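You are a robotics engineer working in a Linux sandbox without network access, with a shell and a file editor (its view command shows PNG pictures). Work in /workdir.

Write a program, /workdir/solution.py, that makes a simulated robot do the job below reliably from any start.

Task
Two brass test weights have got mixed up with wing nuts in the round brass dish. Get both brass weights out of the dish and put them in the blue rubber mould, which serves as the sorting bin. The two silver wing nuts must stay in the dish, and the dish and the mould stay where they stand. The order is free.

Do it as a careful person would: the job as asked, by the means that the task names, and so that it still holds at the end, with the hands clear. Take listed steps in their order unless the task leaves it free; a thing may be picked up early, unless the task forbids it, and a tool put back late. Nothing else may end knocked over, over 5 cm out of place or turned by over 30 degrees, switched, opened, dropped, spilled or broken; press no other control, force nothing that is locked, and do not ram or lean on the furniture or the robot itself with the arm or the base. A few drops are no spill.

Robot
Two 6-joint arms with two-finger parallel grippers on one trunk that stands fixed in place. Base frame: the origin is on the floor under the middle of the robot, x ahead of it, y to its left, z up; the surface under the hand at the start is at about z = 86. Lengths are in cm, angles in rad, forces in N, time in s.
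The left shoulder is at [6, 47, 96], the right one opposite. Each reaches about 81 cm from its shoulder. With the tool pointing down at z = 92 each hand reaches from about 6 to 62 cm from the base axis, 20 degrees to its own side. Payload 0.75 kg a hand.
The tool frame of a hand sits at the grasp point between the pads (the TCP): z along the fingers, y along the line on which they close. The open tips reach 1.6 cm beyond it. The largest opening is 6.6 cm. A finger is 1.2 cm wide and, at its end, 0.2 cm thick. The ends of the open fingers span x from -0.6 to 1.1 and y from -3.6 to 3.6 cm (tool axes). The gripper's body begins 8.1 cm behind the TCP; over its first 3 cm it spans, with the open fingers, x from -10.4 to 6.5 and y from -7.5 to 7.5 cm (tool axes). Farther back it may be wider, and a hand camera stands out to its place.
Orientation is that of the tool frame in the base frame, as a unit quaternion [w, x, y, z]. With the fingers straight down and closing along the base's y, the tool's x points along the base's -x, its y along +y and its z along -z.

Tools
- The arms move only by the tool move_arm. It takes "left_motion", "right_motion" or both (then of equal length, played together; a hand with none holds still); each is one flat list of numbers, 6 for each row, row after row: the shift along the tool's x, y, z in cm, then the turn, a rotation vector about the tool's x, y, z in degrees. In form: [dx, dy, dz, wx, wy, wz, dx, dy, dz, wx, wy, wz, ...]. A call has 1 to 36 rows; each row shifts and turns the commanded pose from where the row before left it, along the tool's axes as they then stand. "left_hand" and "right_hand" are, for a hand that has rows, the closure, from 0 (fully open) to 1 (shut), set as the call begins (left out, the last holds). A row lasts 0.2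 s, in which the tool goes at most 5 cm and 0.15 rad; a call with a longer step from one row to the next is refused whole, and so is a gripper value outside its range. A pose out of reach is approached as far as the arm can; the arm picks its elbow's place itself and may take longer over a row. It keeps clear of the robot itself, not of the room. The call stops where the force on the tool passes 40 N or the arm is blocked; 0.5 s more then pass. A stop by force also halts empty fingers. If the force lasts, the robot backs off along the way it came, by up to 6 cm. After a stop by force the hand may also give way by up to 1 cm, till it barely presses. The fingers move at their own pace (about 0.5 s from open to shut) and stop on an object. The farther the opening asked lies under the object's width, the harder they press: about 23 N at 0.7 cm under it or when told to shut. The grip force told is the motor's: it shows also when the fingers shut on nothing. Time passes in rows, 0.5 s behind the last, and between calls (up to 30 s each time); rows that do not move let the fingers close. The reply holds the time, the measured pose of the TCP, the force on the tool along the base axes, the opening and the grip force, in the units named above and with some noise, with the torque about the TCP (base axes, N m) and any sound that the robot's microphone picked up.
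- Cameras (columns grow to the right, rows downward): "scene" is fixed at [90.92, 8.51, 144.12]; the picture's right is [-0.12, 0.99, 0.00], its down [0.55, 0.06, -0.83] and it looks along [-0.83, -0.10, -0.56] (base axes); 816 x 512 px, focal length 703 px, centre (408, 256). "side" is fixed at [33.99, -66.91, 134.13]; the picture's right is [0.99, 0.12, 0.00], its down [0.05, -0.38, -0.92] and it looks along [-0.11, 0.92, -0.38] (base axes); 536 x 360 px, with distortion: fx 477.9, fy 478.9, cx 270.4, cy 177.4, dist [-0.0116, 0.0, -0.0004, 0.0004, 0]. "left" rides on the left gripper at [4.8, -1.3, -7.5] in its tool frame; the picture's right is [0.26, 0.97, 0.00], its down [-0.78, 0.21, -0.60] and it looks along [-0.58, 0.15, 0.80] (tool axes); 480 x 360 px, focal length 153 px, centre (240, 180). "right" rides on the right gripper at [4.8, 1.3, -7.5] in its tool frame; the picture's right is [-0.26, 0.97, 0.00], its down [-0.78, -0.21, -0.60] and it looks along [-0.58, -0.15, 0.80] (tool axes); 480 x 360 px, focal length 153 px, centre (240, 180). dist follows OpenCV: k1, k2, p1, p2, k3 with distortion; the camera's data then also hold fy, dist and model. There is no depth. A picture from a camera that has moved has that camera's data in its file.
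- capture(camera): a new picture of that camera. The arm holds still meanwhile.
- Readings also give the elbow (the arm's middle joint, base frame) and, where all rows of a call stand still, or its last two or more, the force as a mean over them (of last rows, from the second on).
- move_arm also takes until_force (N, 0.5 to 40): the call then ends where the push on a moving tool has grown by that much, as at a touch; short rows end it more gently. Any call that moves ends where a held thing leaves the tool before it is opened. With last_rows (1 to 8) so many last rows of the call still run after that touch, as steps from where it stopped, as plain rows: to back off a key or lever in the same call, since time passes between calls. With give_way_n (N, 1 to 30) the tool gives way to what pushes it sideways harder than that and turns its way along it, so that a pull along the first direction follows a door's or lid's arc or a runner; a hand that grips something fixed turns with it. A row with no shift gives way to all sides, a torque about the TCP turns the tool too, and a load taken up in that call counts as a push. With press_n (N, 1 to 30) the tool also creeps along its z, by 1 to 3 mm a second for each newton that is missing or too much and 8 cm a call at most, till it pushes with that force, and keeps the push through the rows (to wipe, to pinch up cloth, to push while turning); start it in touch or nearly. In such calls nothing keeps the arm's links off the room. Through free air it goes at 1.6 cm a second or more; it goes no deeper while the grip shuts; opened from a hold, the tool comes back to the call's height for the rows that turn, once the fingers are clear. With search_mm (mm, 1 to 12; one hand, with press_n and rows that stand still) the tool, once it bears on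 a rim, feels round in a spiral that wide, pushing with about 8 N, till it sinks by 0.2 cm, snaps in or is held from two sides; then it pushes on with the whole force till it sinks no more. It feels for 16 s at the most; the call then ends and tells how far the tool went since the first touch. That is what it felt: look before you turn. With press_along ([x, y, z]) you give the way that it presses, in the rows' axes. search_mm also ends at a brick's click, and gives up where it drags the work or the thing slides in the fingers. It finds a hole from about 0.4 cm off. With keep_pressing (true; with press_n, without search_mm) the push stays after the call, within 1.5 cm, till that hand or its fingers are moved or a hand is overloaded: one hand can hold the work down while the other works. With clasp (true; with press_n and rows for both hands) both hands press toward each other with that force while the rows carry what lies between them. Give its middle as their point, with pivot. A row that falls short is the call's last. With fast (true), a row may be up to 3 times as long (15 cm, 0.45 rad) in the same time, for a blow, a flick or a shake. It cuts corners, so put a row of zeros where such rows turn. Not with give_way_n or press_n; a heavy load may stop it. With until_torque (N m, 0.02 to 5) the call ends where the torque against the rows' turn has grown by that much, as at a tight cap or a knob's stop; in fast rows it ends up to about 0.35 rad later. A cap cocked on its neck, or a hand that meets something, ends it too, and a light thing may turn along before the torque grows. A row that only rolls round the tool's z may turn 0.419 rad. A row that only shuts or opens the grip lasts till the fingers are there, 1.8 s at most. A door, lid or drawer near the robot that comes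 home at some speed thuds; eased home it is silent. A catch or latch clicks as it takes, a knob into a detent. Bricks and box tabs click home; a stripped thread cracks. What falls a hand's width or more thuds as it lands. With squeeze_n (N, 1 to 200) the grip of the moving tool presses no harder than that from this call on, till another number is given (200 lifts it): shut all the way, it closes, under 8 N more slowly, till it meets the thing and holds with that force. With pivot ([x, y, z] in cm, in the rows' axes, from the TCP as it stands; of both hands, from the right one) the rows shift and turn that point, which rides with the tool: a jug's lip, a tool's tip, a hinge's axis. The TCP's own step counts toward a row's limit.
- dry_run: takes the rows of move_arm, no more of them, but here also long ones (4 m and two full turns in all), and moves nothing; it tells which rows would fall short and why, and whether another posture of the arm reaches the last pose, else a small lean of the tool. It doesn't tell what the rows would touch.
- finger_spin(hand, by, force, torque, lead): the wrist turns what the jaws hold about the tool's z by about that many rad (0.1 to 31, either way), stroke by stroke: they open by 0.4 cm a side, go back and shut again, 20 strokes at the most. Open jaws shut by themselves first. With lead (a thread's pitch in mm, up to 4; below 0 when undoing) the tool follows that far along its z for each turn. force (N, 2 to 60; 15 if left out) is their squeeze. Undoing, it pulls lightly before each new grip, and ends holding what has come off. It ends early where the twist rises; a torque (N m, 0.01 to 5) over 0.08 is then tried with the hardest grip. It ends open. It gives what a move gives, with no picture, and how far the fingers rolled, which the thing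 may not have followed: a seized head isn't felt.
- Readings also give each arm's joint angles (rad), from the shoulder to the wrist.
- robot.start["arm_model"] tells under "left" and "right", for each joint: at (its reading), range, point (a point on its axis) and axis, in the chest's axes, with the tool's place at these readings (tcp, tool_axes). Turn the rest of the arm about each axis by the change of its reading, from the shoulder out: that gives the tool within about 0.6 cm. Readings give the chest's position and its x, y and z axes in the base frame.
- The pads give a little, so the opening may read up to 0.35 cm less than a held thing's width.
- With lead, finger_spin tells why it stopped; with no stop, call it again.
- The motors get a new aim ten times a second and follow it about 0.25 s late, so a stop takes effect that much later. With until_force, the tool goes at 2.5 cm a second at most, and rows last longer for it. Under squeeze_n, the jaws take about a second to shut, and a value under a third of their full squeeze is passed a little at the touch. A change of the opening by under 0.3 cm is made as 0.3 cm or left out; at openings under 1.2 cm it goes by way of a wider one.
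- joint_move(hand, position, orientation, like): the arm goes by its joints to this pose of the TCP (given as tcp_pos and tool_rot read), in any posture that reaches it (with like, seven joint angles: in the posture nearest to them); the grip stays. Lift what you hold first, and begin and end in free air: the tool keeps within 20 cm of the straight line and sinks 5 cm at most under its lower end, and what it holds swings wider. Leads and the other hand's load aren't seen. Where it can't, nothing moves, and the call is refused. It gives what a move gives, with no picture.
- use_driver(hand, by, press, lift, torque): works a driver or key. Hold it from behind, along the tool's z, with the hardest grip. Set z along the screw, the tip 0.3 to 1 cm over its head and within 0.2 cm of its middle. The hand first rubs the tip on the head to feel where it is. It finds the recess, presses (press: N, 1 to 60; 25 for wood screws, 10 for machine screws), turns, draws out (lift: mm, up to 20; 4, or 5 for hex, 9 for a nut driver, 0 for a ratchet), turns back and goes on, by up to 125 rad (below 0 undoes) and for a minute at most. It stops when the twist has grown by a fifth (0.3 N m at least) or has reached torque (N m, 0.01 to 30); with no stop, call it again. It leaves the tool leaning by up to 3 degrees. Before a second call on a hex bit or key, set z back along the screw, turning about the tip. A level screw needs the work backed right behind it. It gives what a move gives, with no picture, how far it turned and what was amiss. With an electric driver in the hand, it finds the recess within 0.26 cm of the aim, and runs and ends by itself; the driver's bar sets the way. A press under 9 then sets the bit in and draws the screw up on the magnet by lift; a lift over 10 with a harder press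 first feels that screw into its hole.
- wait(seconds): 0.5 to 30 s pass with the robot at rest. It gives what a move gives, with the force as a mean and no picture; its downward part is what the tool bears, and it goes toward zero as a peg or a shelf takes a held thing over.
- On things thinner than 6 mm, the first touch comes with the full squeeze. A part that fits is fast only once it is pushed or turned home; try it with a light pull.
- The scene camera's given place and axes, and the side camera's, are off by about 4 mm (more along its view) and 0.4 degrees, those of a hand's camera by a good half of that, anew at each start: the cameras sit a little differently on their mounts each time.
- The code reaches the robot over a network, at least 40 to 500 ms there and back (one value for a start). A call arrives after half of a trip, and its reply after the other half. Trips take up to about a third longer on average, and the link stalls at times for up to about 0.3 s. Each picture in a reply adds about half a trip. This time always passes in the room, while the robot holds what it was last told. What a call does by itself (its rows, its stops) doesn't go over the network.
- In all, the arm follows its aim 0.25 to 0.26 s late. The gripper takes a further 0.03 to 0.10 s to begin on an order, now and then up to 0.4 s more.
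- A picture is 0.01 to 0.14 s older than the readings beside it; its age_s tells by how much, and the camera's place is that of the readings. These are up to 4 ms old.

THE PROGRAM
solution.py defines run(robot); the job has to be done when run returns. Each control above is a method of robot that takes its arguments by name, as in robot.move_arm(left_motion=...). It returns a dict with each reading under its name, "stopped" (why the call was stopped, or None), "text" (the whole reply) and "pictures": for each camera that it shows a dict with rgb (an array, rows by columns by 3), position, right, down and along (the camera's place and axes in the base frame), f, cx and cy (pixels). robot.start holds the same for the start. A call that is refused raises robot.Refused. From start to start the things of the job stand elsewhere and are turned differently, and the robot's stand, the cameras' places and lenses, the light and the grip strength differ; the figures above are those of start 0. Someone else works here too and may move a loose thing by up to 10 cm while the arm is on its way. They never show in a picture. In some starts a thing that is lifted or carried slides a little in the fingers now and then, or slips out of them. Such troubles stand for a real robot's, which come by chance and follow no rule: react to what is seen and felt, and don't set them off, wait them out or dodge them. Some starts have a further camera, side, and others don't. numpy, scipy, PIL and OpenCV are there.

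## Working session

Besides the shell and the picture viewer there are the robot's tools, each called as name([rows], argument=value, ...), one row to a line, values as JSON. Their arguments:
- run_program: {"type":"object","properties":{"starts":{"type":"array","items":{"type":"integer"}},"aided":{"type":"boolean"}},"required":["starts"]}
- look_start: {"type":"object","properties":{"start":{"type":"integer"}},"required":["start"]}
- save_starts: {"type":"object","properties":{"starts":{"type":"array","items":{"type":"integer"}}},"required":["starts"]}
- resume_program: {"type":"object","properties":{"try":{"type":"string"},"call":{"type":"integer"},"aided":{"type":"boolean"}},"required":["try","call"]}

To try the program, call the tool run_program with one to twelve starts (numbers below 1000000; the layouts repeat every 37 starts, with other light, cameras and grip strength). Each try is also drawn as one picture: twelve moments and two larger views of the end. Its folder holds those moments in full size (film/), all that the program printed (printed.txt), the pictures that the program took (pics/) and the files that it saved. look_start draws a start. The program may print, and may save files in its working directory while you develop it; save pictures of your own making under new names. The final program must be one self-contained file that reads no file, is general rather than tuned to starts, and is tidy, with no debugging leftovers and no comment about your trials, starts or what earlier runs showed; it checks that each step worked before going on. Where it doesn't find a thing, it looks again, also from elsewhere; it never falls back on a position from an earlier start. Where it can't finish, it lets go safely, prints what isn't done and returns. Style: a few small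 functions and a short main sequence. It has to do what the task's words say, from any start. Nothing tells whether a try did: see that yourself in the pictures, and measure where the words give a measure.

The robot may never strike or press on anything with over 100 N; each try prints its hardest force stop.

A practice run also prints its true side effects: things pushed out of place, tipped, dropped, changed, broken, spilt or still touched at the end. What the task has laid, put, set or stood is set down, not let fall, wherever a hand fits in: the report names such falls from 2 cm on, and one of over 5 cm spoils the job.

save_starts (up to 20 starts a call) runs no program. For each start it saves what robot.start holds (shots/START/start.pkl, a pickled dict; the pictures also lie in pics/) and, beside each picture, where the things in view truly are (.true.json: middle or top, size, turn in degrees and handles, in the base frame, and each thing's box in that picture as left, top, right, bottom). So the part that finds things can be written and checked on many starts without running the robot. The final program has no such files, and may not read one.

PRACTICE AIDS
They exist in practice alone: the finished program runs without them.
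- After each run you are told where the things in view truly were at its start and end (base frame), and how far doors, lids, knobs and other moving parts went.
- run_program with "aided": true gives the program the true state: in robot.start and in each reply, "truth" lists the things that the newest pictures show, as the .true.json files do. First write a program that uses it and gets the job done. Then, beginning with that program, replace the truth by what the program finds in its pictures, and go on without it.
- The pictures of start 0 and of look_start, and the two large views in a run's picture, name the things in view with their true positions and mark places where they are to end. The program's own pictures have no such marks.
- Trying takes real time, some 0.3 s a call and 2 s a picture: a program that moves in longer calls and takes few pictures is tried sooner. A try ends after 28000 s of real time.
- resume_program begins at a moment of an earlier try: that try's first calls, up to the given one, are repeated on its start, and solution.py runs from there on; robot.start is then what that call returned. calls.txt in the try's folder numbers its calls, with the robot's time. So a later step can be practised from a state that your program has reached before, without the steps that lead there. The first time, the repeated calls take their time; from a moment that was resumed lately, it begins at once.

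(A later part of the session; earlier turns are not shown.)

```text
truly, at the start (base frame, cm): middle test weight middle [48.9, -13.0, 88.0], turned -4.0 degrees; soap mould middle [49.3, -0.2, 88.5], turned 0.0 degrees; large test weight middle [43.7, -16.7, 88.2], turned -4.0 degrees; wing nut middle [44.0, -12.2, 87.2], turned -4.0 degrees; brass dish middle [46.3, -14.8, 88.9], turned -4.0 degrees; wing nut middle [48.6, -17.5, 87.2], turned -4.0 degrees; diesel injector middle [53.4, 22.7, 92.5], turned -4.0 degrees; workshop rag middle [47.2, -37.6, 86.1], its own corners [[39.3, -46.4, 86.1], [54.1, -46.9, 86.1], [54.8, -29.2, 86.1], [40.1, -28.8, 86.2]], 100% lying open; diesel injector middle [53.7, 26.7, 92.5], turned -4.0 degrees; diesel injector middle [54.0, 30.7, 92.5], turned -4.0 degrees; injector rack middle [53.9, 28.7, 88.0], turned -4.0 degrees; diesel injector middle [54.3, 34.7, 92.5], turned -4.0 degrees; vice crank middle [30.5, -59.8, 94.3], turned to 0.0 degrees (shut 0.0, open 360.0)
truly, at the end (base frame, cm): middle test weight middle [51.9, 1.3, 88.1], turned 35.0 degrees; soap mould middle [49.3, -0.2, 88.5], turned 0.0 degrees; large test weight middle [47.3, -0.4, 88.3], turned 50.0 degrees; vice crank middle [30.5, -59.8, 94.3], turned to 0.0 degrees (shut 0.0, open 360.0); workshop rag middle [47.2, -37.6, 86.1], its own corners [[39.3, -46.4, 86.1], [54.1, -46.9, 86.1], [54.8, -29.2, 86.1], [40.1, -28.8, 86.2]], 100% lying open; diesel injector middle [54.0, 30.7, 92.5], turned -4.0 degrees; diesel injector middle [54.3, 34.7, 92.5], turned -4.0 degrees; diesel injector middle [53.7, 26.7, 92.5], turned -4.0 degrees; brass dish middle [46.3, -14.8, 88.9], turned -4.0 degrees; diesel injector middle [53.4, 22.7, 92.5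], turned -4.0 degrees; wing nut middle [44.0, -12.2, 87.2], turned -4.0 degrees; wing nut middle [48.6, -17.5, 87.2], turned -4.0 degrees; bench vice jaw middle [41.8, -60.6, 94.3], slid to 0.0 (shut 0.0, open 5.6); injector rack middle [53.9, 28.7, 88.0], turned -4.0 degrees; rusty pipe nipple middle [54.3, 48.5, 87.3], turned 86.0 degrees; rusty coach bolt middle [54.2, 54.3, 86.9], turned 86.0 degrees
truly, parts that move: vice crank turns from 0 (shut) to 360 (open) degrees: 0 at the start, 0 to 0 on the way, 0 at the end; bench vice jaw slides from 0 (shut) to 56 (open) mm: 0 at the start, 0 to 0 on the way, 0 at the end; blow booth door turns from 0 (shut) to 105 (open) degrees: 0 at the start, 0 to 0 on the way, 0 at the end; battery charger switch turns from 0 (shut) to 70 (open) degrees: -0 at the start, -0 to -0 on the way, -0 at the end; injector tester pump lever turns from 0 (shut) to 40 (open) degrees: -0 at the start, -0 to -0 on the way, -0 at the end
Both weights are in the mould.

start 9: the program ran to its end; ended at 124 s after 83 calls; force stops 0; side effects: none; picture: runs/016_start9/film.png
truly, at the start (base frame, cm): middle test weight middle [43.4, -13.0, 88.0], turned -6.0 degrees; soap mould middle [54.1, -1.1, 88.5], turned -96.0 degrees; large test weight middle [38.0, -16.5, 88.2], turned -6.0 degrees; brass dish middle [40.7, -14.7, 88.9], turned -6.0 degrees; wing nut middle [38.5, -12.0, 87.2], turned -6.0 degrees; wing nut middle [42.9, -17.5, 87.2], turned -6.0 degrees; workshop rag middle [40.5, -37.5, 86.1], its own corners [[32.4, -46.0, 86.1], [47.1, -47.0, 86.1], [48.4, -29.3, 86.1], [33.7, -28.4, 86.2]], 100% lying open; diesel injector middle [48.6, 22.6, 92.5], turned -6.0 degrees; diesel injector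 middle [49.1, 26.6, 92.5], turned -6.0 degrees; diesel injector middle [49.5, 30.6, 92.5], turned -6.0 degrees; injector rack middle [49.3, 28.6, 88.0], turned -6.0 degrees; diesel injector middle [49.9, 34.6, 92.5], turned -6.0 degrees; blow booth door middle [61.1, -42.2, 97.7], turned to 0.0 degrees (shut 0.0, open 105.0); vice crank middle [23.1, -59.1, 94.3], turned to 0.0 degrees (shut 0.0, open 360.0); bench vice jaw middle [34.4, -60.3, 94.3], slid to 0.0 (shut 0.0, open 5.6); battery charger switch middle [69.5, -17.7, 90.5], turned to -0.0 degrees (shut 0.0, open 70.0)
truly, at the end (base frame, cm): middle test weight middle [56.1, 1.3, 88.1], turned -4.0 degrees; soap mould middle [54.1, -1.1, 88.5], turned -96.0 degrees; large test weight middle [55.2, -2.8, 88.3], turned -12.0 degrees; workshop rag middle [40.5, -37.5, 86.1], its own corners [[32.4, -46.0, 86.1], [47.1, -47.0, 86.1], [48.4, -29.3, 86.1], [33.7, -28.4, 86.2]], 100% lying open; vice crank middle [23.1, -59.1, 94.3], turned to 0.0 degrees (shut 0.0, open 360.0); diesel injector middle [49.5, 30.6, 92.5], turned -6.0 degrees; diesel injector middle [49.1, 26.6, 92.5], turned -6.0 degrees; diesel injector middle [49.9, 34.6, 92.5], turned -6.0 degrees; diesel injector middle [48.6, 22.6, 92.5], turned -6.0 degrees; brass dish middle [40.7, -14.7, 88.9], turned -6.0 degrees; wing nut middle [42.9, -17.5, 87.2], turned -6.0 degrees; bench vice jaw middle [34.4, -60.3, 94.3], slid to 0.0 (shut 0.0, open 5.6); wing nut middle [38.5, -12.0, 87.2], turned -6.0 degrees; injector rack middle [49.3, 28.6, 88.0], turned -6.0 degrees; rusty pipe nipple middle [50.3, 48.4, 87.3], turned 84.0 degrees; rusty coach bolt middle [50.4, 54.1, 86.9], turned 84.0 degrees
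truly, parts that move: blow booth door turns from 0 (shut) to 105 (open) degrees: 0 at the start, 0 to 0 on the way, 0 at the end; vice crank turns from 0 (shut) to 360 (open) degrees: 0 at the start, 0 to 0 on the way, 0 at the end; bench vice jaw slides from 0 (shut) to 56 (open) mm: 0 at the start, 0 to 0 on the way, 0 at the end; battery charger switch turns from 0 (shut) to 70 (open) degrees: -0 at the start, -0 to -0 on the way, -0 at the end; injector tester pump lever turns from 0 (shut) to 40 (open) degrees: -0 at the start, -0 to -0 on the way, -0 at the end; pressure pipe union turns from 0 (shut) to 85 (open) degrees: 85 at the start, 85 to 85 on the way, 85 at the end; gauge valve turns from 0 (shut) to 90 (open) degrees: 0 at the start, 0 to 0 on the way, 0 at the end
Looking again: the small weight is no longer where it was.
Both weights are in the mould.

start 13: the program ran to its end; ended at 95 s after 70 calls; force stops 0; side effects: none; picture: runs/016_start13/film.png
truly, at the start (base frame, cm): middle test weight middle [62.5, -15.7, 88.0], turned -6.0 degrees; soap mould middle [47.4, 0.6, 88.5], turned 61.0 degrees; large test weight middle [57.1, -19.2, 88.2], turned -6.0 degrees; diesel injector middle [50.3, 21.7, 92.5], turned -6.0 degrees; workshop rag middle [42.7, -38.6, 86.1], its own corners [[34.6, -47.2, 86.1], [49.3, -48.0, 86.1], [50.5, -30.3, 86.1], [35.8, -29.5, 86.2]], 100% lying open; diesel injector middle [50.7, 25.6, 92.5], turned -6.0 degrees; diesel injector middle [51.1, 29.6, 92.5], turned -6.0 degrees; wing nut middle [57.6, -14.7, 87.2], turned -6.0 degrees; brass dish middle [59.8, -17.4, 88.9], turned -6.0 degrees; injector rack middle [50.9, 27.6, 88.0], turned -6.0 degrees; diesel injector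 middle [51.5, 33.6, 92.5], turned -6.0 degrees; wing nut middle [62.1, -20.2, 87.2], turned -6.0 degrees; blow booth door middle [63.3, -43.1, 97.7], turned to 0.0 degrees (shut 0.0, open 105.0); vice crank middle [25.4, -60.3, 94.3], turned to 0.0 degrees (shut 0.0, open 360.0)
truly, at the end (base frame, cm): middle test weight middle [48.2, -0.6, 88.1], turned -39.0 degrees; soap mould middle [47.4, 0.6, 88.5], turned 61.0 degrees; large test weight middle [45.2, -3.0, 88.3], turned 21.0 degrees; workshop rag middle [42.7, -38.6, 86.1], its own corners [[34.6, -47.2, 86.1], [49.3, -48.0, 86.1], [50.5, -30.3, 86.1], [35.8, -29.5, 86.2]], 100% lying open; vice crank middle [25.4, -60.3, 94.3], turned to 0.0 degrees (shut 0.0, open 360.0); diesel injector middle [51.1, 29.6, 92.5], turned -6.0 degrees; diesel injector middle [51.5, 33.6, 92.5], turned -6.0 degrees; diesel injector middle [50.7, 25.6, 92.5], turned -6.0 degrees; diesel injector middle [50.3, 21.7, 92.5], turned -6.0 degrees; bench vice jaw middle [36.7, -61.4, 94.3], slid to 0.0 (shut 0.0, open 5.6); injector rack middle [50.9, 27.6, 88.0], turned -6.0 degrees; rusty pipe nipple middle [51.8, 47.4, 87.3], turned 84.0 degrees; rusty coach bolt middle [51.8, 53.2, 86.9], turned 85.0 degrees; blow booth door middle [63.3, -43.1, 97.7], turned to 0.0 degrees (shut 0.0, open 105.0); wing nut middle [57.6, -14.7, 87.2], turned -5.0 degrees; brass dish middle [59.8, -17.4, 88.9], turned -5.0 degrees
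truly, parts that move: blow booth door turns from 0 (shut) to 105 (open) degrees: 0 at the start, 0 to 0 on the way, 0 at the end; vice crank turns from 0 (shut) to 360 (open) degrees: 0 at the start, 0 to 0 on the way, 0 at the end; bench vice jaw slides from 0 (shut) to 56 (open) mm: 0 at the start, 0 to 0 on the way, 0 at the end; battery charger switch turns from 0 (shut) to 70 (open) degrees: -0 at the start, -0 to -0 on the way, -0 at the end; injector tester pump lever turns from 0 (shut) to 40 (open) degrees: -0 at the start, -0 to -0 on the way, -0 at the end
Both weights are in the mould.

start 39: the program ran to its end; ended at 823 s after 521 calls; force stops 0; side effects: none; picture: runs/016_start39/film.png
truly, at the start (base frame, cm): middle test weight middle [57.1, -6.6, 88.0], turned 3.0 degrees; soap mould middle [43.8, 5.6, 88.5], turned 30.0 degrees; large test weight middle [52.2, -10.8, 88.2], turned 3.0 degrees; diesel injector middle [43.4, 28.8, 92.5], turned 3.0 degrees; diesel injector middle [43.2, 32.8, 92.5], turned 3.0 degrees; workshop rag middle [44.4, -31.9, 86.1], its own corners [[37.6, -41.6, 86.1], [52.3, -40.3, 86.1], [51.0, -22.6, 86.1], [36.3, -24.0, 86.2]], 100% lying open; diesel injector middle [43.0, 36.8, 92.5], turned 3.0 degrees; injector rack middle [43.1, 34.8, 88.0], turned 3.0 degrees; diesel injector middle [42.8, 40.8, 92.5], turned 3.0 degrees; wing nut middle [52.0, -6.3, 87.2], turned 3.0 degrees; brass dish middle [54.7, -8.7, 88.9], turned 3.0 degrees; wing nut middle [57.3, -11.1, 87.2], turned 3.0 degrees; vice crank middle [30.4, -55.9, 94.3], turned to 0.0 degrees (shut 0.0, open 360.0); blow booth door middle [65.5, -33.4, 97.7], turned to 0.0 degrees (shut 0.0, open 105.0); bench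 vice jaw middle [41.8, -55.4, 94.3], slid to 0.0 (shut 0.0, open 5.6)
truly, at the end (base frame, cm): middle test weight middle [42.2, 6.1, 88.1], turned 51.0 degrees; soap mould middle [43.8, 5.6, 88.5], turned 30.0 degrees; large test weight middle [46.2, 5.9, 87.8], turned 54.0 degrees; diesel injector middle [43.2, 32.8, 92.5], turned 3.0 degrees; diesel injector middle [43.0, 36.8, 92.5], turned 3.0 degrees; diesel injector middle [43.4, 28.8, 92.5], turned 3.0 degrees; diesel injector middle [42.8, 40.8, 92.5], turned 3.0 degrees; vice crank middle [30.4, -55.9, 94.3], turned to 0.0 degrees (shut 0.0, open 360.0); injector rack middle [43.1, 34.8, 88.0], turned 3.0 degrees; workshop rag middle [44.4, -31.9, 86.1], its own corners [[37.6, -41.6, 86.1], [52.3, -40.3, 86.1], [51.0, -22.6, 86.1], [36.3, -24.0, 86.2]], 100% lying open; bench vice jaw middle [41.8, -55.4, 94.3], slid to 0.0 (shut 0.0, open 5.6); rusty pipe nipple middle [41.2, 54.5, 87.3], turned 93.0 degrees; rusty coach bolt middle [40.3, 60.2, 86.9], turned 93.0 degrees; blow booth door middle [65.5, -33.4, 97.7], turned to 0.0 degrees (shut 0.0, open 105.0); brass dish middle [53.6, -9.0, 88.9], turned -1.0 degrees; rusty hinge strap middle [40.6, 66.7, 86.4], turned 93.0 degrees
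truly, parts that move: vice crank turns from 0 (shut) to 360 (open) degrees: 0 at the start, 0 to 0 on the way, 0 at the end; blow booth door turns from 0 (shut) to 105 (open) degrees: 0 at the start, 0 to 0 on the way, 0 at the end; bench vice jaw slides from 0 (shut) to 56 (open) mm: 0 at the start, 0 to 0 on the way, 0 at the end; battery charger switch turns from 0 (shut) to 70 (open) degrees: -0 at the start, -0 to -0 on the way, -0 at the end; injector tester pump lever turns from 0 (shut) to 40 (open) degrees: -0 at the start, -0 to -0 on the way, -0 at the end
Looking again: the weight slipped out.
Looking again: the weight slipped out.
Looking again: the large weight is no longer where it was.
Looking again: the large weight is no longer where it was.
Looking again: the large weight is no longer where it was.
Looking again: the large weight is no longer where it was.
Looking again: the large weight is no longer where it was.
Looking again: the large weight is no longer where it was.
Looking again: the large weight is no longer where it was.
Looking again: the fingers did not get round the weight.
Looking again: the weight slipped out.
Looking again: the weight slipped out.
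Looking again: the fingers did not get round the weight.
Looking again: the fingers did not get round the weight.
Both weights are in the mould.

start 35: the program ran to its end; ended at 92 s after 68 calls; force stops 0; side effects: none; picture: runs/016_start35/film.png
truly, at the start (base frame, cm): middle test weight middle [61.7, -14.4, 88.0], turned -6.0 degrees; soap mould middle [50.1, 4.6, 88.5], turned -53.0 degrees; large test weight middle [56.3, -17.8, 88.2], turned -6.0 degrees; diesel injector middle [47.6, 23.4, 92.5], turned -6.0 degrees; workshop rag middle [39.3, -36.7, 86.1], its own corners [[31.0, -45.2, 86.1], [45.8, -46.2, 86.1], [47.1, -28.6, 86.1], [32.4, -27.6, 86.2]], 100% lying open; diesel injector middle [48.1, 27.4, 92.5], turned -6.0 degrees; wing nut middle [56.8, -13.3, 87.2], turned -6.0 degrees; diesel injector middle [48.5, 31.3, 92.5], turned -6.0 degrees; brass dish middle [59.0, -16.1, 88.9], turned -6.0 degrees; injector rack middle [48.3, 29.3, 88.0], turned -6.0 degrees; diesel injector middle [48.9, 35.3, 92.5], turned -6.0 degrees; wing nut middle [61.2, -18.8, 87.2], turned -6.0 degrees; blow booth door middle [59.8, -41.5, 97.7], turned to 0.0 degrees (shut 0.0, open 105.0); battery charger switch middle [68.3, -17.1, 90.5], turned to -0.0 degrees (shut 0.0, open 70.0); vice crank middle [21.7, -58.3, 94.3], turned to 0.0 degrees (shut 0.0, open 360.0); bench vice jaw middle [33.0, -59.5, 94.3], slid to 0.0 (shut 0.0, open 5.6)
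truly, at the end (base frame, cm): middle test weight middle [49.9, 7.2, 88.1], turned 14.0 degrees; soap mould middle [50.1, 4.6, 88.5], turned -53.0 degrees; large test weight middle [51.3, 3.6, 88.3], turned -2.0 degrees; workshop rag middle [39.3, -36.7, 86.1], its own corners [[31.0, -45.2, 86.1], [45.8, -46.2, 86.1], [47.1, -28.6, 86.1], [32.4, -27.6, 86.2]], 100% lying open; vice crank middle [21.7, -58.3, 94.3], turned to 0.0 degrees (shut 0.0, open 360.0); diesel injector middle [48.5, 31.3, 92.5], turned -6.0 degrees; diesel injector middle [48.1, 27.4, 92.5], turned -6.0 degrees; diesel injector middle [48.9, 35.3, 92.5], turned -6.0 degrees; diesel injector middle [47.6, 23.4, 92.5], turned -6.0 degrees; bench vice jaw middle [33.0, -59.5, 94.3], slid to 0.0 (shut 0.0, open 5.6); injector rack middle [48.3, 29.3, 88.0], turned -6.0 degrees; rusty pipe nipple middle [49.4, 49.1, 87.3], turned 84.0 degrees; blow booth door middle [59.8, -41.5, 97.7], turned to 0.0 degrees (shut 0.0, open 105.0); rusty coach bolt middle [49.5, 54.9, 86.9], turned 84.0 degrees; wing nut middle [56.8, -13.3, 87.2], turned -6.0 degrees; brass dish middle [59.0, -16.1, 88.9], turned -6.0 degrees
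truly, parts that move: blow booth door turns from 0 (shut) to 105 (open) degrees: 0 at the start, 0 to 0 on the way, 0 at the end; battery charger switch turns from 0 (shut) to 70 (open) degrees: -0 at the start, -0 to -0 on the way, -0 at the end; vice crank turns from 0 (shut) to 360 (open) degrees: 0 at the start, 0 to 0 on the way, 0 at the end; bench vice jaw slides from 0 (shut) to 56 (open) mm: 0 at the start, 0 to 0 on the way, 0 at the end; blow booth air valve turns from 0 (shut) to 90 (open) degrees: 0 at the start, 0 to 0 on the way, 0 at the end; injector tester pump lever turns from 0 (shut) to 40 (open) degrees: -0 at the start, -0 to -0 on the way, -0 at the end; pressure pipe union turns from 0 (shut) to 85 (open) degrees: 85 at the start, 85 to 85 on the way, 85 at the end; gauge valve turns from 0 (shut) to 90 (open) degrees: 0 at the start, 0 to 0 on the way, 0 at the end
Both weights are in the mould.

start 12: the program ran to its end; ended at 286 s after 173 calls; force stops 0; side effects: none; picture: runs/016_start12/film.png
truly, at the start (base frame, cm): middle test weight middle [56.5, -5.5, 88.0], turned 7.0 degrees; soap mould middle [57.7, 5.4, 88.5], turned -166.0 degrees; large test weight middle [52.0, -10.0, 88.2], turned 7.0 degrees; diesel injector middle [41.2, 29.0, 92.5], turned 7.0 degrees; workshop rag middle [46.6, -31.5, 86.1], its own corners [[40.5, -41.6, 86.1], [55.1, -39.3, 86.1], [52.5, -21.8, 86.1], [37.9, -24.1, 86.2]], 100% lying open; wing nut middle [51.5, -5.6, 87.2], turned 7.0 degrees; brass dish middle [54.3, -7.8, 88.9], turned 7.0 degrees; diesel injector middle [40.8, 32.9, 92.5], turned 7.0 degrees; wing nut middle [57.1, -9.9, 87.2], turned 7.0 degrees; diesel injector middle [40.3, 36.9, 92.5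], turned 7.0 degrees; injector rack middle [40.5, 34.9, 88.0], turned 7.0 degrees; diesel injector middle [39.8, 40.9, 92.5], turned 7.0 degrees; blow booth door middle [67.7, -31.5, 97.7], turned to 0.0 degrees (shut 0.0, open 105.0); vice crank middle [34.4, -56.4, 94.3], turned to 0.0 degrees (shut 0.0, open 360.0); bench vice jaw middle [45.7, -55.1, 94.3], slid to 0.0 (shut 0.0, open 5.6)
truly, at the end (base frame, cm): middle test weight middle [54.1, 2.4, 87.6], turned -76.0 degrees; soap mould middle [57.7, 5.4, 88.5], turned -166.0 degrees; large test weight middle [57.2, 4.5, 88.3], turned -10.0 degrees; diesel injector middle [40.8, 32.9, 92.5], turned 7.0 degrees; diesel injector middle [40.3, 36.9, 92.5], turned 7.0 degrees; diesel injector middle [41.2, 29.0, 92.5], turned 7.0 degrees; diesel injector middle [39.8, 40.9, 92.5], turned 7.0 degrees; injector rack middle [40.5, 34.9, 88.0], turned 7.0 degrees; vice crank middle [34.4, -56.4, 94.3], turned to 0.0 degrees (shut 0.0, open 360.0); workshop rag middle [46.6, -31.5, 86.1], its own corners [[40.5, -41.6, 86.1], [55.1, -39.3, 86.1], [52.5, -21.8, 86.1], [37.9, -24.1, 86.2]], 100% lying open; rusty pipe nipple middle [37.2, 54.5, 87.3], turned 97.0 degrees; bench vice jaw middle [45.7, -55.1, 94.3], slid to 0.0 (shut 0.0, open 5.6); rusty coach bolt middle [36.0, 60.1, 86.9], turned 97.0 degrees; rusty hinge strap middle [35.8, 66.6, 86.4], turned 97.0 degrees; wing nut middle [51.3, -5.8, 87.2], turned 7.0 degrees; brass dish middle [54.0, -8.0, 88.9], turned 7.0 degrees
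truly, parts that move: blow booth door turns from 0 (shut) to 105 (open) degrees: 0 at the start, 0 to 0 on the way, 0 at the end; vice crank turns from 0 (shut) to 360 (open) degrees: 0 at the start, 0 to 0 on the way, 0 at the end; bench vice jaw slides from 0 (shut) to 56 (open) mm: 0 at the start, 0 to 0 on the way, 0 at the end; injector tester pump lever turns from 0 (shut) to 40 (open) degrees: -0 at the start, -0 to -0 on the way, -0 at the end; battery charger switch turns from 0 (shut) to 70 (open) degrees: -0 at the start, -0 to -0 on the way, -0 at the end; pressure pipe union turns from 0 (shut) to 85 (open) degrees: 85 at the start, 85 to 85 on the way, 85 at the end; gauge valve turns from 0 (shut) to 90 (open) degrees: 0 at the start, 0 to 0 on the way, 0 at the end
Looking again: the large weight is no longer where it was.
Looking again: the weight slipped out.
Looking again: the weight slipped out.
Both weights are in the mould.

start 33: the program ran to its end; ended at 265 s after 151 calls; force stops 0; side effects: none; picture: runs/016_start33/film.png
truly, at the start (base frame, cm): middle test weight middle [55.4, -6.6, 88.0], turned 1.0 degrees; soap mould middle [54.1, 7.5, 88.5], turned 141.0 degrees; large test weight middle [50.5, -10.7, 88.2], turned 1.0 degrees; diesel injector middle [44.5, 29.1, 92.5], turned 1.0 degrees; wing nut middle [50.4, -6.2, 87.2], turned 1.0 degrees; brass dish middle [52.9, -8.7, 88.9], turned 1.0 degrees; diesel injector middle [44.4, 33.1, 92.5], turned 1.0 degrees; workshop rag middle [44.0, -31.5, 86.1], its own corners [[37.0, -41.0, 86.1], [51.7, -40.1, 86.1], [50.8, -22.4, 86.1], [36.1, -23.4, 86.2]], 100% lying open; wing nut middle [55.5, -11.1, 87.2], turned 1.0 degrees; diesel injector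 middle [44.3, 37.1, 92.5], turned 1.0 degrees; injector rack middle [44.4, 35.1, 88.0], turned 1.0 degrees; diesel injector middle [44.2, 41.1, 92.5], turned 1.0 degrees
truly, at the end (base frame, cm): middle test weight middle [55.2, 6.3, 88.1], turned 60.0 degrees; soap mould middle [54.1, 7.5, 88.5], turned 141.0 degrees; large test weight middle [52.3, 8.0, 88.3], turned -35.0 degrees; diesel injector middle [44.4, 33.1, 92.5], turned 1.0 degrees; diesel injector middle [44.3, 37.1, 92.5], turned 1.0 degrees; diesel injector middle [44.5, 29.1, 92.5], turned 1.0 degrees; vice crank middle [29.4, -55.2, 94.3], turned to 0.0 degrees (shut 0.0, open 360.0); diesel injector middle [44.2, 41.1, 92.5], turned 1.0 degrees; injector rack middle [44.4, 35.1, 88.0], turned 1.0 degrees; workshop rag middle [44.0, -31.5, 86.1], its own corners [[37.0, -41.0, 86.1], [51.7, -40.1, 86.1], [50.8, -22.4, 86.1], [36.1, -23.4, 86.2]], 100% lying open; bench vice jaw middle [40.8, -55.0, 94.3], slid to 0.0 (shut 0.0, open 5.6); rusty pipe nipple middle [42.9, 54.9, 87.3], turned 91.0 degrees; rusty coach bolt middle [42.2, 60.6, 86.9], turned 91.0 degrees; blow booth door middle [65.0, -33.6, 97.7], turned to 0.0 degrees (shut 0.0, open 105.0); brass dish middle [52.7, -8.9, 88.9], turned 1.0 degrees; wing nut middle [50.1, -6.4, 87.2], turned 1.0 degrees
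truly, parts that move: vice crank turns from 0 (shut) to 360 (open) degrees: 0 at the start, 0 to 0 on the way, 0 at the end; bench vice jaw slides from 0 (shut) to 56 (open) mm: 0 at the start, 0 to 0 on the way, 0 at the end; blow booth door turns from 0 (shut) to 105 (open) degrees: 0 at the start, 0 to 0 on the way, 0 at the end; battery charger switch turns from 0 (shut) to 70 (open) degrees: -0 at the start, -0 to -0 on the way, -0 at the end; injector tester pump lever turns from 0 (shut) to 40 (open) degrees: -0 at the start, -0 to -0 on the way, -0 at the end; pressure pipe union turns from 0 (shut) to 85 (open) degrees: 85 at the start, 85 to 85 on the way, 85 at the end; gauge valve turns from 0 (shut) to 90 (open) degrees: 0 at the start, 0 to 0 on the way, 0 at the end
Looking again: the large weight is no longer where it was.
Both weights are in the mould.

start 27: the program ran to its end; ended at 87 s after 66 calls; force stops 1, the hardest at 40 N; side effects: none; picture: runs/016_start27/film.png
truly, at the start (base frame, cm): middle test weight middle [53.0, -14.3, 88.0], turned -3.0 degrees; soap mould middle [45.1, 4.0, 88.5], turned 108.0 degrees; large test weight middle [47.8, -18.1, 88.2], turned -3.0 degrees; wing nut middle [48.0, -13.6, 87.2], turned -3.0 degrees; brass dish middle [50.4, -16.2, 88.9], turned -3.0 degrees; wing nut middle [52.8, -18.8, 87.2], turned -3.0 degrees; workshop rag middle [48.7, -35.7, 86.1], its own corners [[41.0, -44.7, 86.1], [55.8, -44.8, 86.1], [56.0, -27.1, 86.1], [41.3, -27.1, 86.2]], 100% lying open; diesel injector middle [53.3, 24.8, 92.5], turned -3.0 degrees; diesel injector middle [53.5, 28.8, 92.5], turned -3.0 degrees; diesel injector middle [53.7, 32.8, 92.5], turned -3.0 degrees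; injector rack middle [53.6, 30.8, 88.0], turned -3.0 degrees; vice crank middle [32.5, -58.3, 94.3], turned to 0.0 degrees (shut 0.0, open 360.0); diesel injector middle [53.9, 36.8, 92.5], turned -3.0 degrees
truly, at the end (base frame, cm): middle test weight middle [45.6, 6.6, 88.1], turned 4.0 degrees; soap mould middle [45.1, 4.0, 88.5], turned 108.0 degrees; large test weight middle [45.4, 2.4, 88.3], turned -22.0 degrees; vice crank middle [32.5, -58.3, 94.3], turned to 0.0 degrees (shut 0.0, open 360.0); workshop rag middle [48.7, -35.7, 86.1], its own corners [[41.0, -44.7, 86.1], [55.8, -44.8, 86.1], [56.0, -27.1, 86.1], [41.3, -27.1, 86.2]], 100% lying open; diesel injector middle [53.5, 28.8, 92.5], turned -3.0 degrees; diesel injector middle [53.7, 32.8, 92.5], turned -3.0 degrees; diesel injector middle [53.3, 24.8, 92.5], turned -3.0 degrees; diesel injector middle [53.9, 36.8, 92.5], turned -3.0 degrees; bench vice jaw middle [43.8, -58.9, 94.3], slid to 0.0 (shut 0.0, open 5.6); injector rack middle [53.6, 30.8, 88.0], turned -3.0 degrees; brass dish middle [50.4, -16.2, 88.9], turned -3.0 degrees; wing nut middle [48.0, -13.6, 87.2], turned -3.0 degrees; wing nut middle [52.8, -18.8, 87.2], turned -3.0 degrees; rusty pipe nipple middle [53.6, 50.6, 87.3], turned 87.0 degrees; rusty coach bolt middle [53.3, 56.3, 86.9], turned 87.0 degrees
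truly, parts that move: vice crank turns from 0 (shut) to 360 (open) degrees: 0 at the start, 0 to 0 on the way, 0 at the end; blow booth door turns from 0 (shut) to 105 (open) degrees: 0 at the start, 0 to 0 on the way, 0 at the end; battery charger switch turns from 0 (shut) to 70 (open) degrees: -0 at the start, -0 to -0 on the way, -0 at the end; injector tester pump lever turns from 0 (shut) to 40 (open) degrees: -0 at the start, -0 to -0 on the way, -0 at the end; bench vice jaw slides from 0 (shut) to 56 (open) mm: 0 at the start, 0 to 0 on the way, 0 at the end
Both weights are in the mould.

start 21: the program ran to its end; ended at 136 s after 95 calls; force stops 0; side effects: none; picture: runs/016_start21/film.png
truly, at the start (base frame, cm): middle test weight middle [39.4, -8.3, 88.0], turned 1.0 degrees; soap mould middle [40.6, 3.0, 88.5], turned -180.0 degrees; large test weight middle [34.5, -12.4, 88.2], turned 1.0 degrees; brass dish middle [36.9, -10.4, 88.9], turned 1.0 degrees; wing nut middle [39.5, -12.8, 87.2], turned 1.0 degrees; wing nut middle [34.3, -7.9, 87.2], turned 1.0 degrees; workshop rag middle [43.3, -32.9, 86.1], its own corners [[36.3, -42.4, 86.1], [51.0, -41.4, 86.1], [50.1, -23.8, 86.1], [35.4, -24.8, 86.2]], 100% lying open; diesel injector middle [43.7, 27.8, 92.5], turned 1.0 degrees; diesel injector middle [43.6, 31.8, 92.5], turned 1.0 degrees; diesel injector middle [43.5, 35.8, 92.5], turned 1.0 degrees; blow booth door middle [64.3, -34.9, 97.7], turned to 0.0 degrees (shut 0.0, open 105.0); injector rack middle [43.6, 33.8, 88.0], turned 1.0 degrees; diesel injector middle [43.5, 39.8, 92.5], turned 1.0 degrees; vice crank middle [28.7, -56.6, 94.3], turned to 0.0 degrees (shut 0.0, open 360.0); battery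 charger switch middle [69.5, -9.6, 90.5], turned to -0.0 degrees (shut 0.0, open 70.0); bench vice jaw middle [40.1, -56.3, 94.3], slid to 0.0 (shut 0.0, open 5.6)
truly, at the end (base frame, cm): middle test weight middle [40.7, 4.2, 88.1], turned 29.0 degrees; soap mould middle [40.6, 3.0, 88.5], turned -180.0 degrees; large test weight middle [38.7, 1.1, 88.3], turned 47.0 degrees; diesel injector middle [43.6, 31.8, 92.5], turned 1.0 degrees; diesel injector middle [43.5, 35.8, 92.5], turned 1.0 degrees; diesel injector middle [43.7, 27.8, 92.5], turned 1.0 degrees; diesel injector middle [43.5, 39.8, 92.5], turned 1.0 degrees; vice crank middle [28.7, -56.6, 94.3], turned to 0.0 degrees (shut 0.0, open 360.0); injector rack middle [43.6, 33.8, 88.0], turned 1.0 degrees; workshop rag middle [43.3, -32.9, 86.1], its own corners [[36.3, -42.4, 86.1], [51.0, -41.4, 86.1], [50.1, -23.8, 86.1], [35.4, -24.8, 86.2]], 100% lying open; bench vice jaw middle [40.1, -56.3, 94.3], slid to 0.0 (shut 0.0, open 5.6); wing nut middle [39.5, -12.8, 87.2], turned 1.0 degrees; brass dish middle [36.9, -10.4, 88.9], turned 1.0 degrees; wing nut middle [34.3, -7.9, 87.2], turned 1.0 degrees; rusty pipe nipple middle [42.1, 53.6, 87.3], turned 91.0 degrees; rusty coach bolt middle [41.4, 59.3, 86.9], turned 91.0 degrees
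truly, parts that move: blow booth door turns from 0 (shut) to 105 (open) degrees: 0 at the start, 0 to 0 on the way, 0 at the end; vice crank turns from 0 (shut) to 360 (open) degrees: 0 at the start, 0 to 0 on the way, 0 at the end; battery charger switch turns from 0 (shut) to 70 (open) degrees: -0 at the start, -0 to -0 on the way, -0 at the end; bench vice jaw slides from 0 (shut) to 56 (open) mm: 0 at the start, 0 to 0 on the way, 0 at the end; injector tester pump lever turns from 0 (shut) to 40 (open) degrees: -0 at the start, -0 to -0 on the way, -0 at the end
Looking again: the weight slipped out.
Both weights are in the mould.
```

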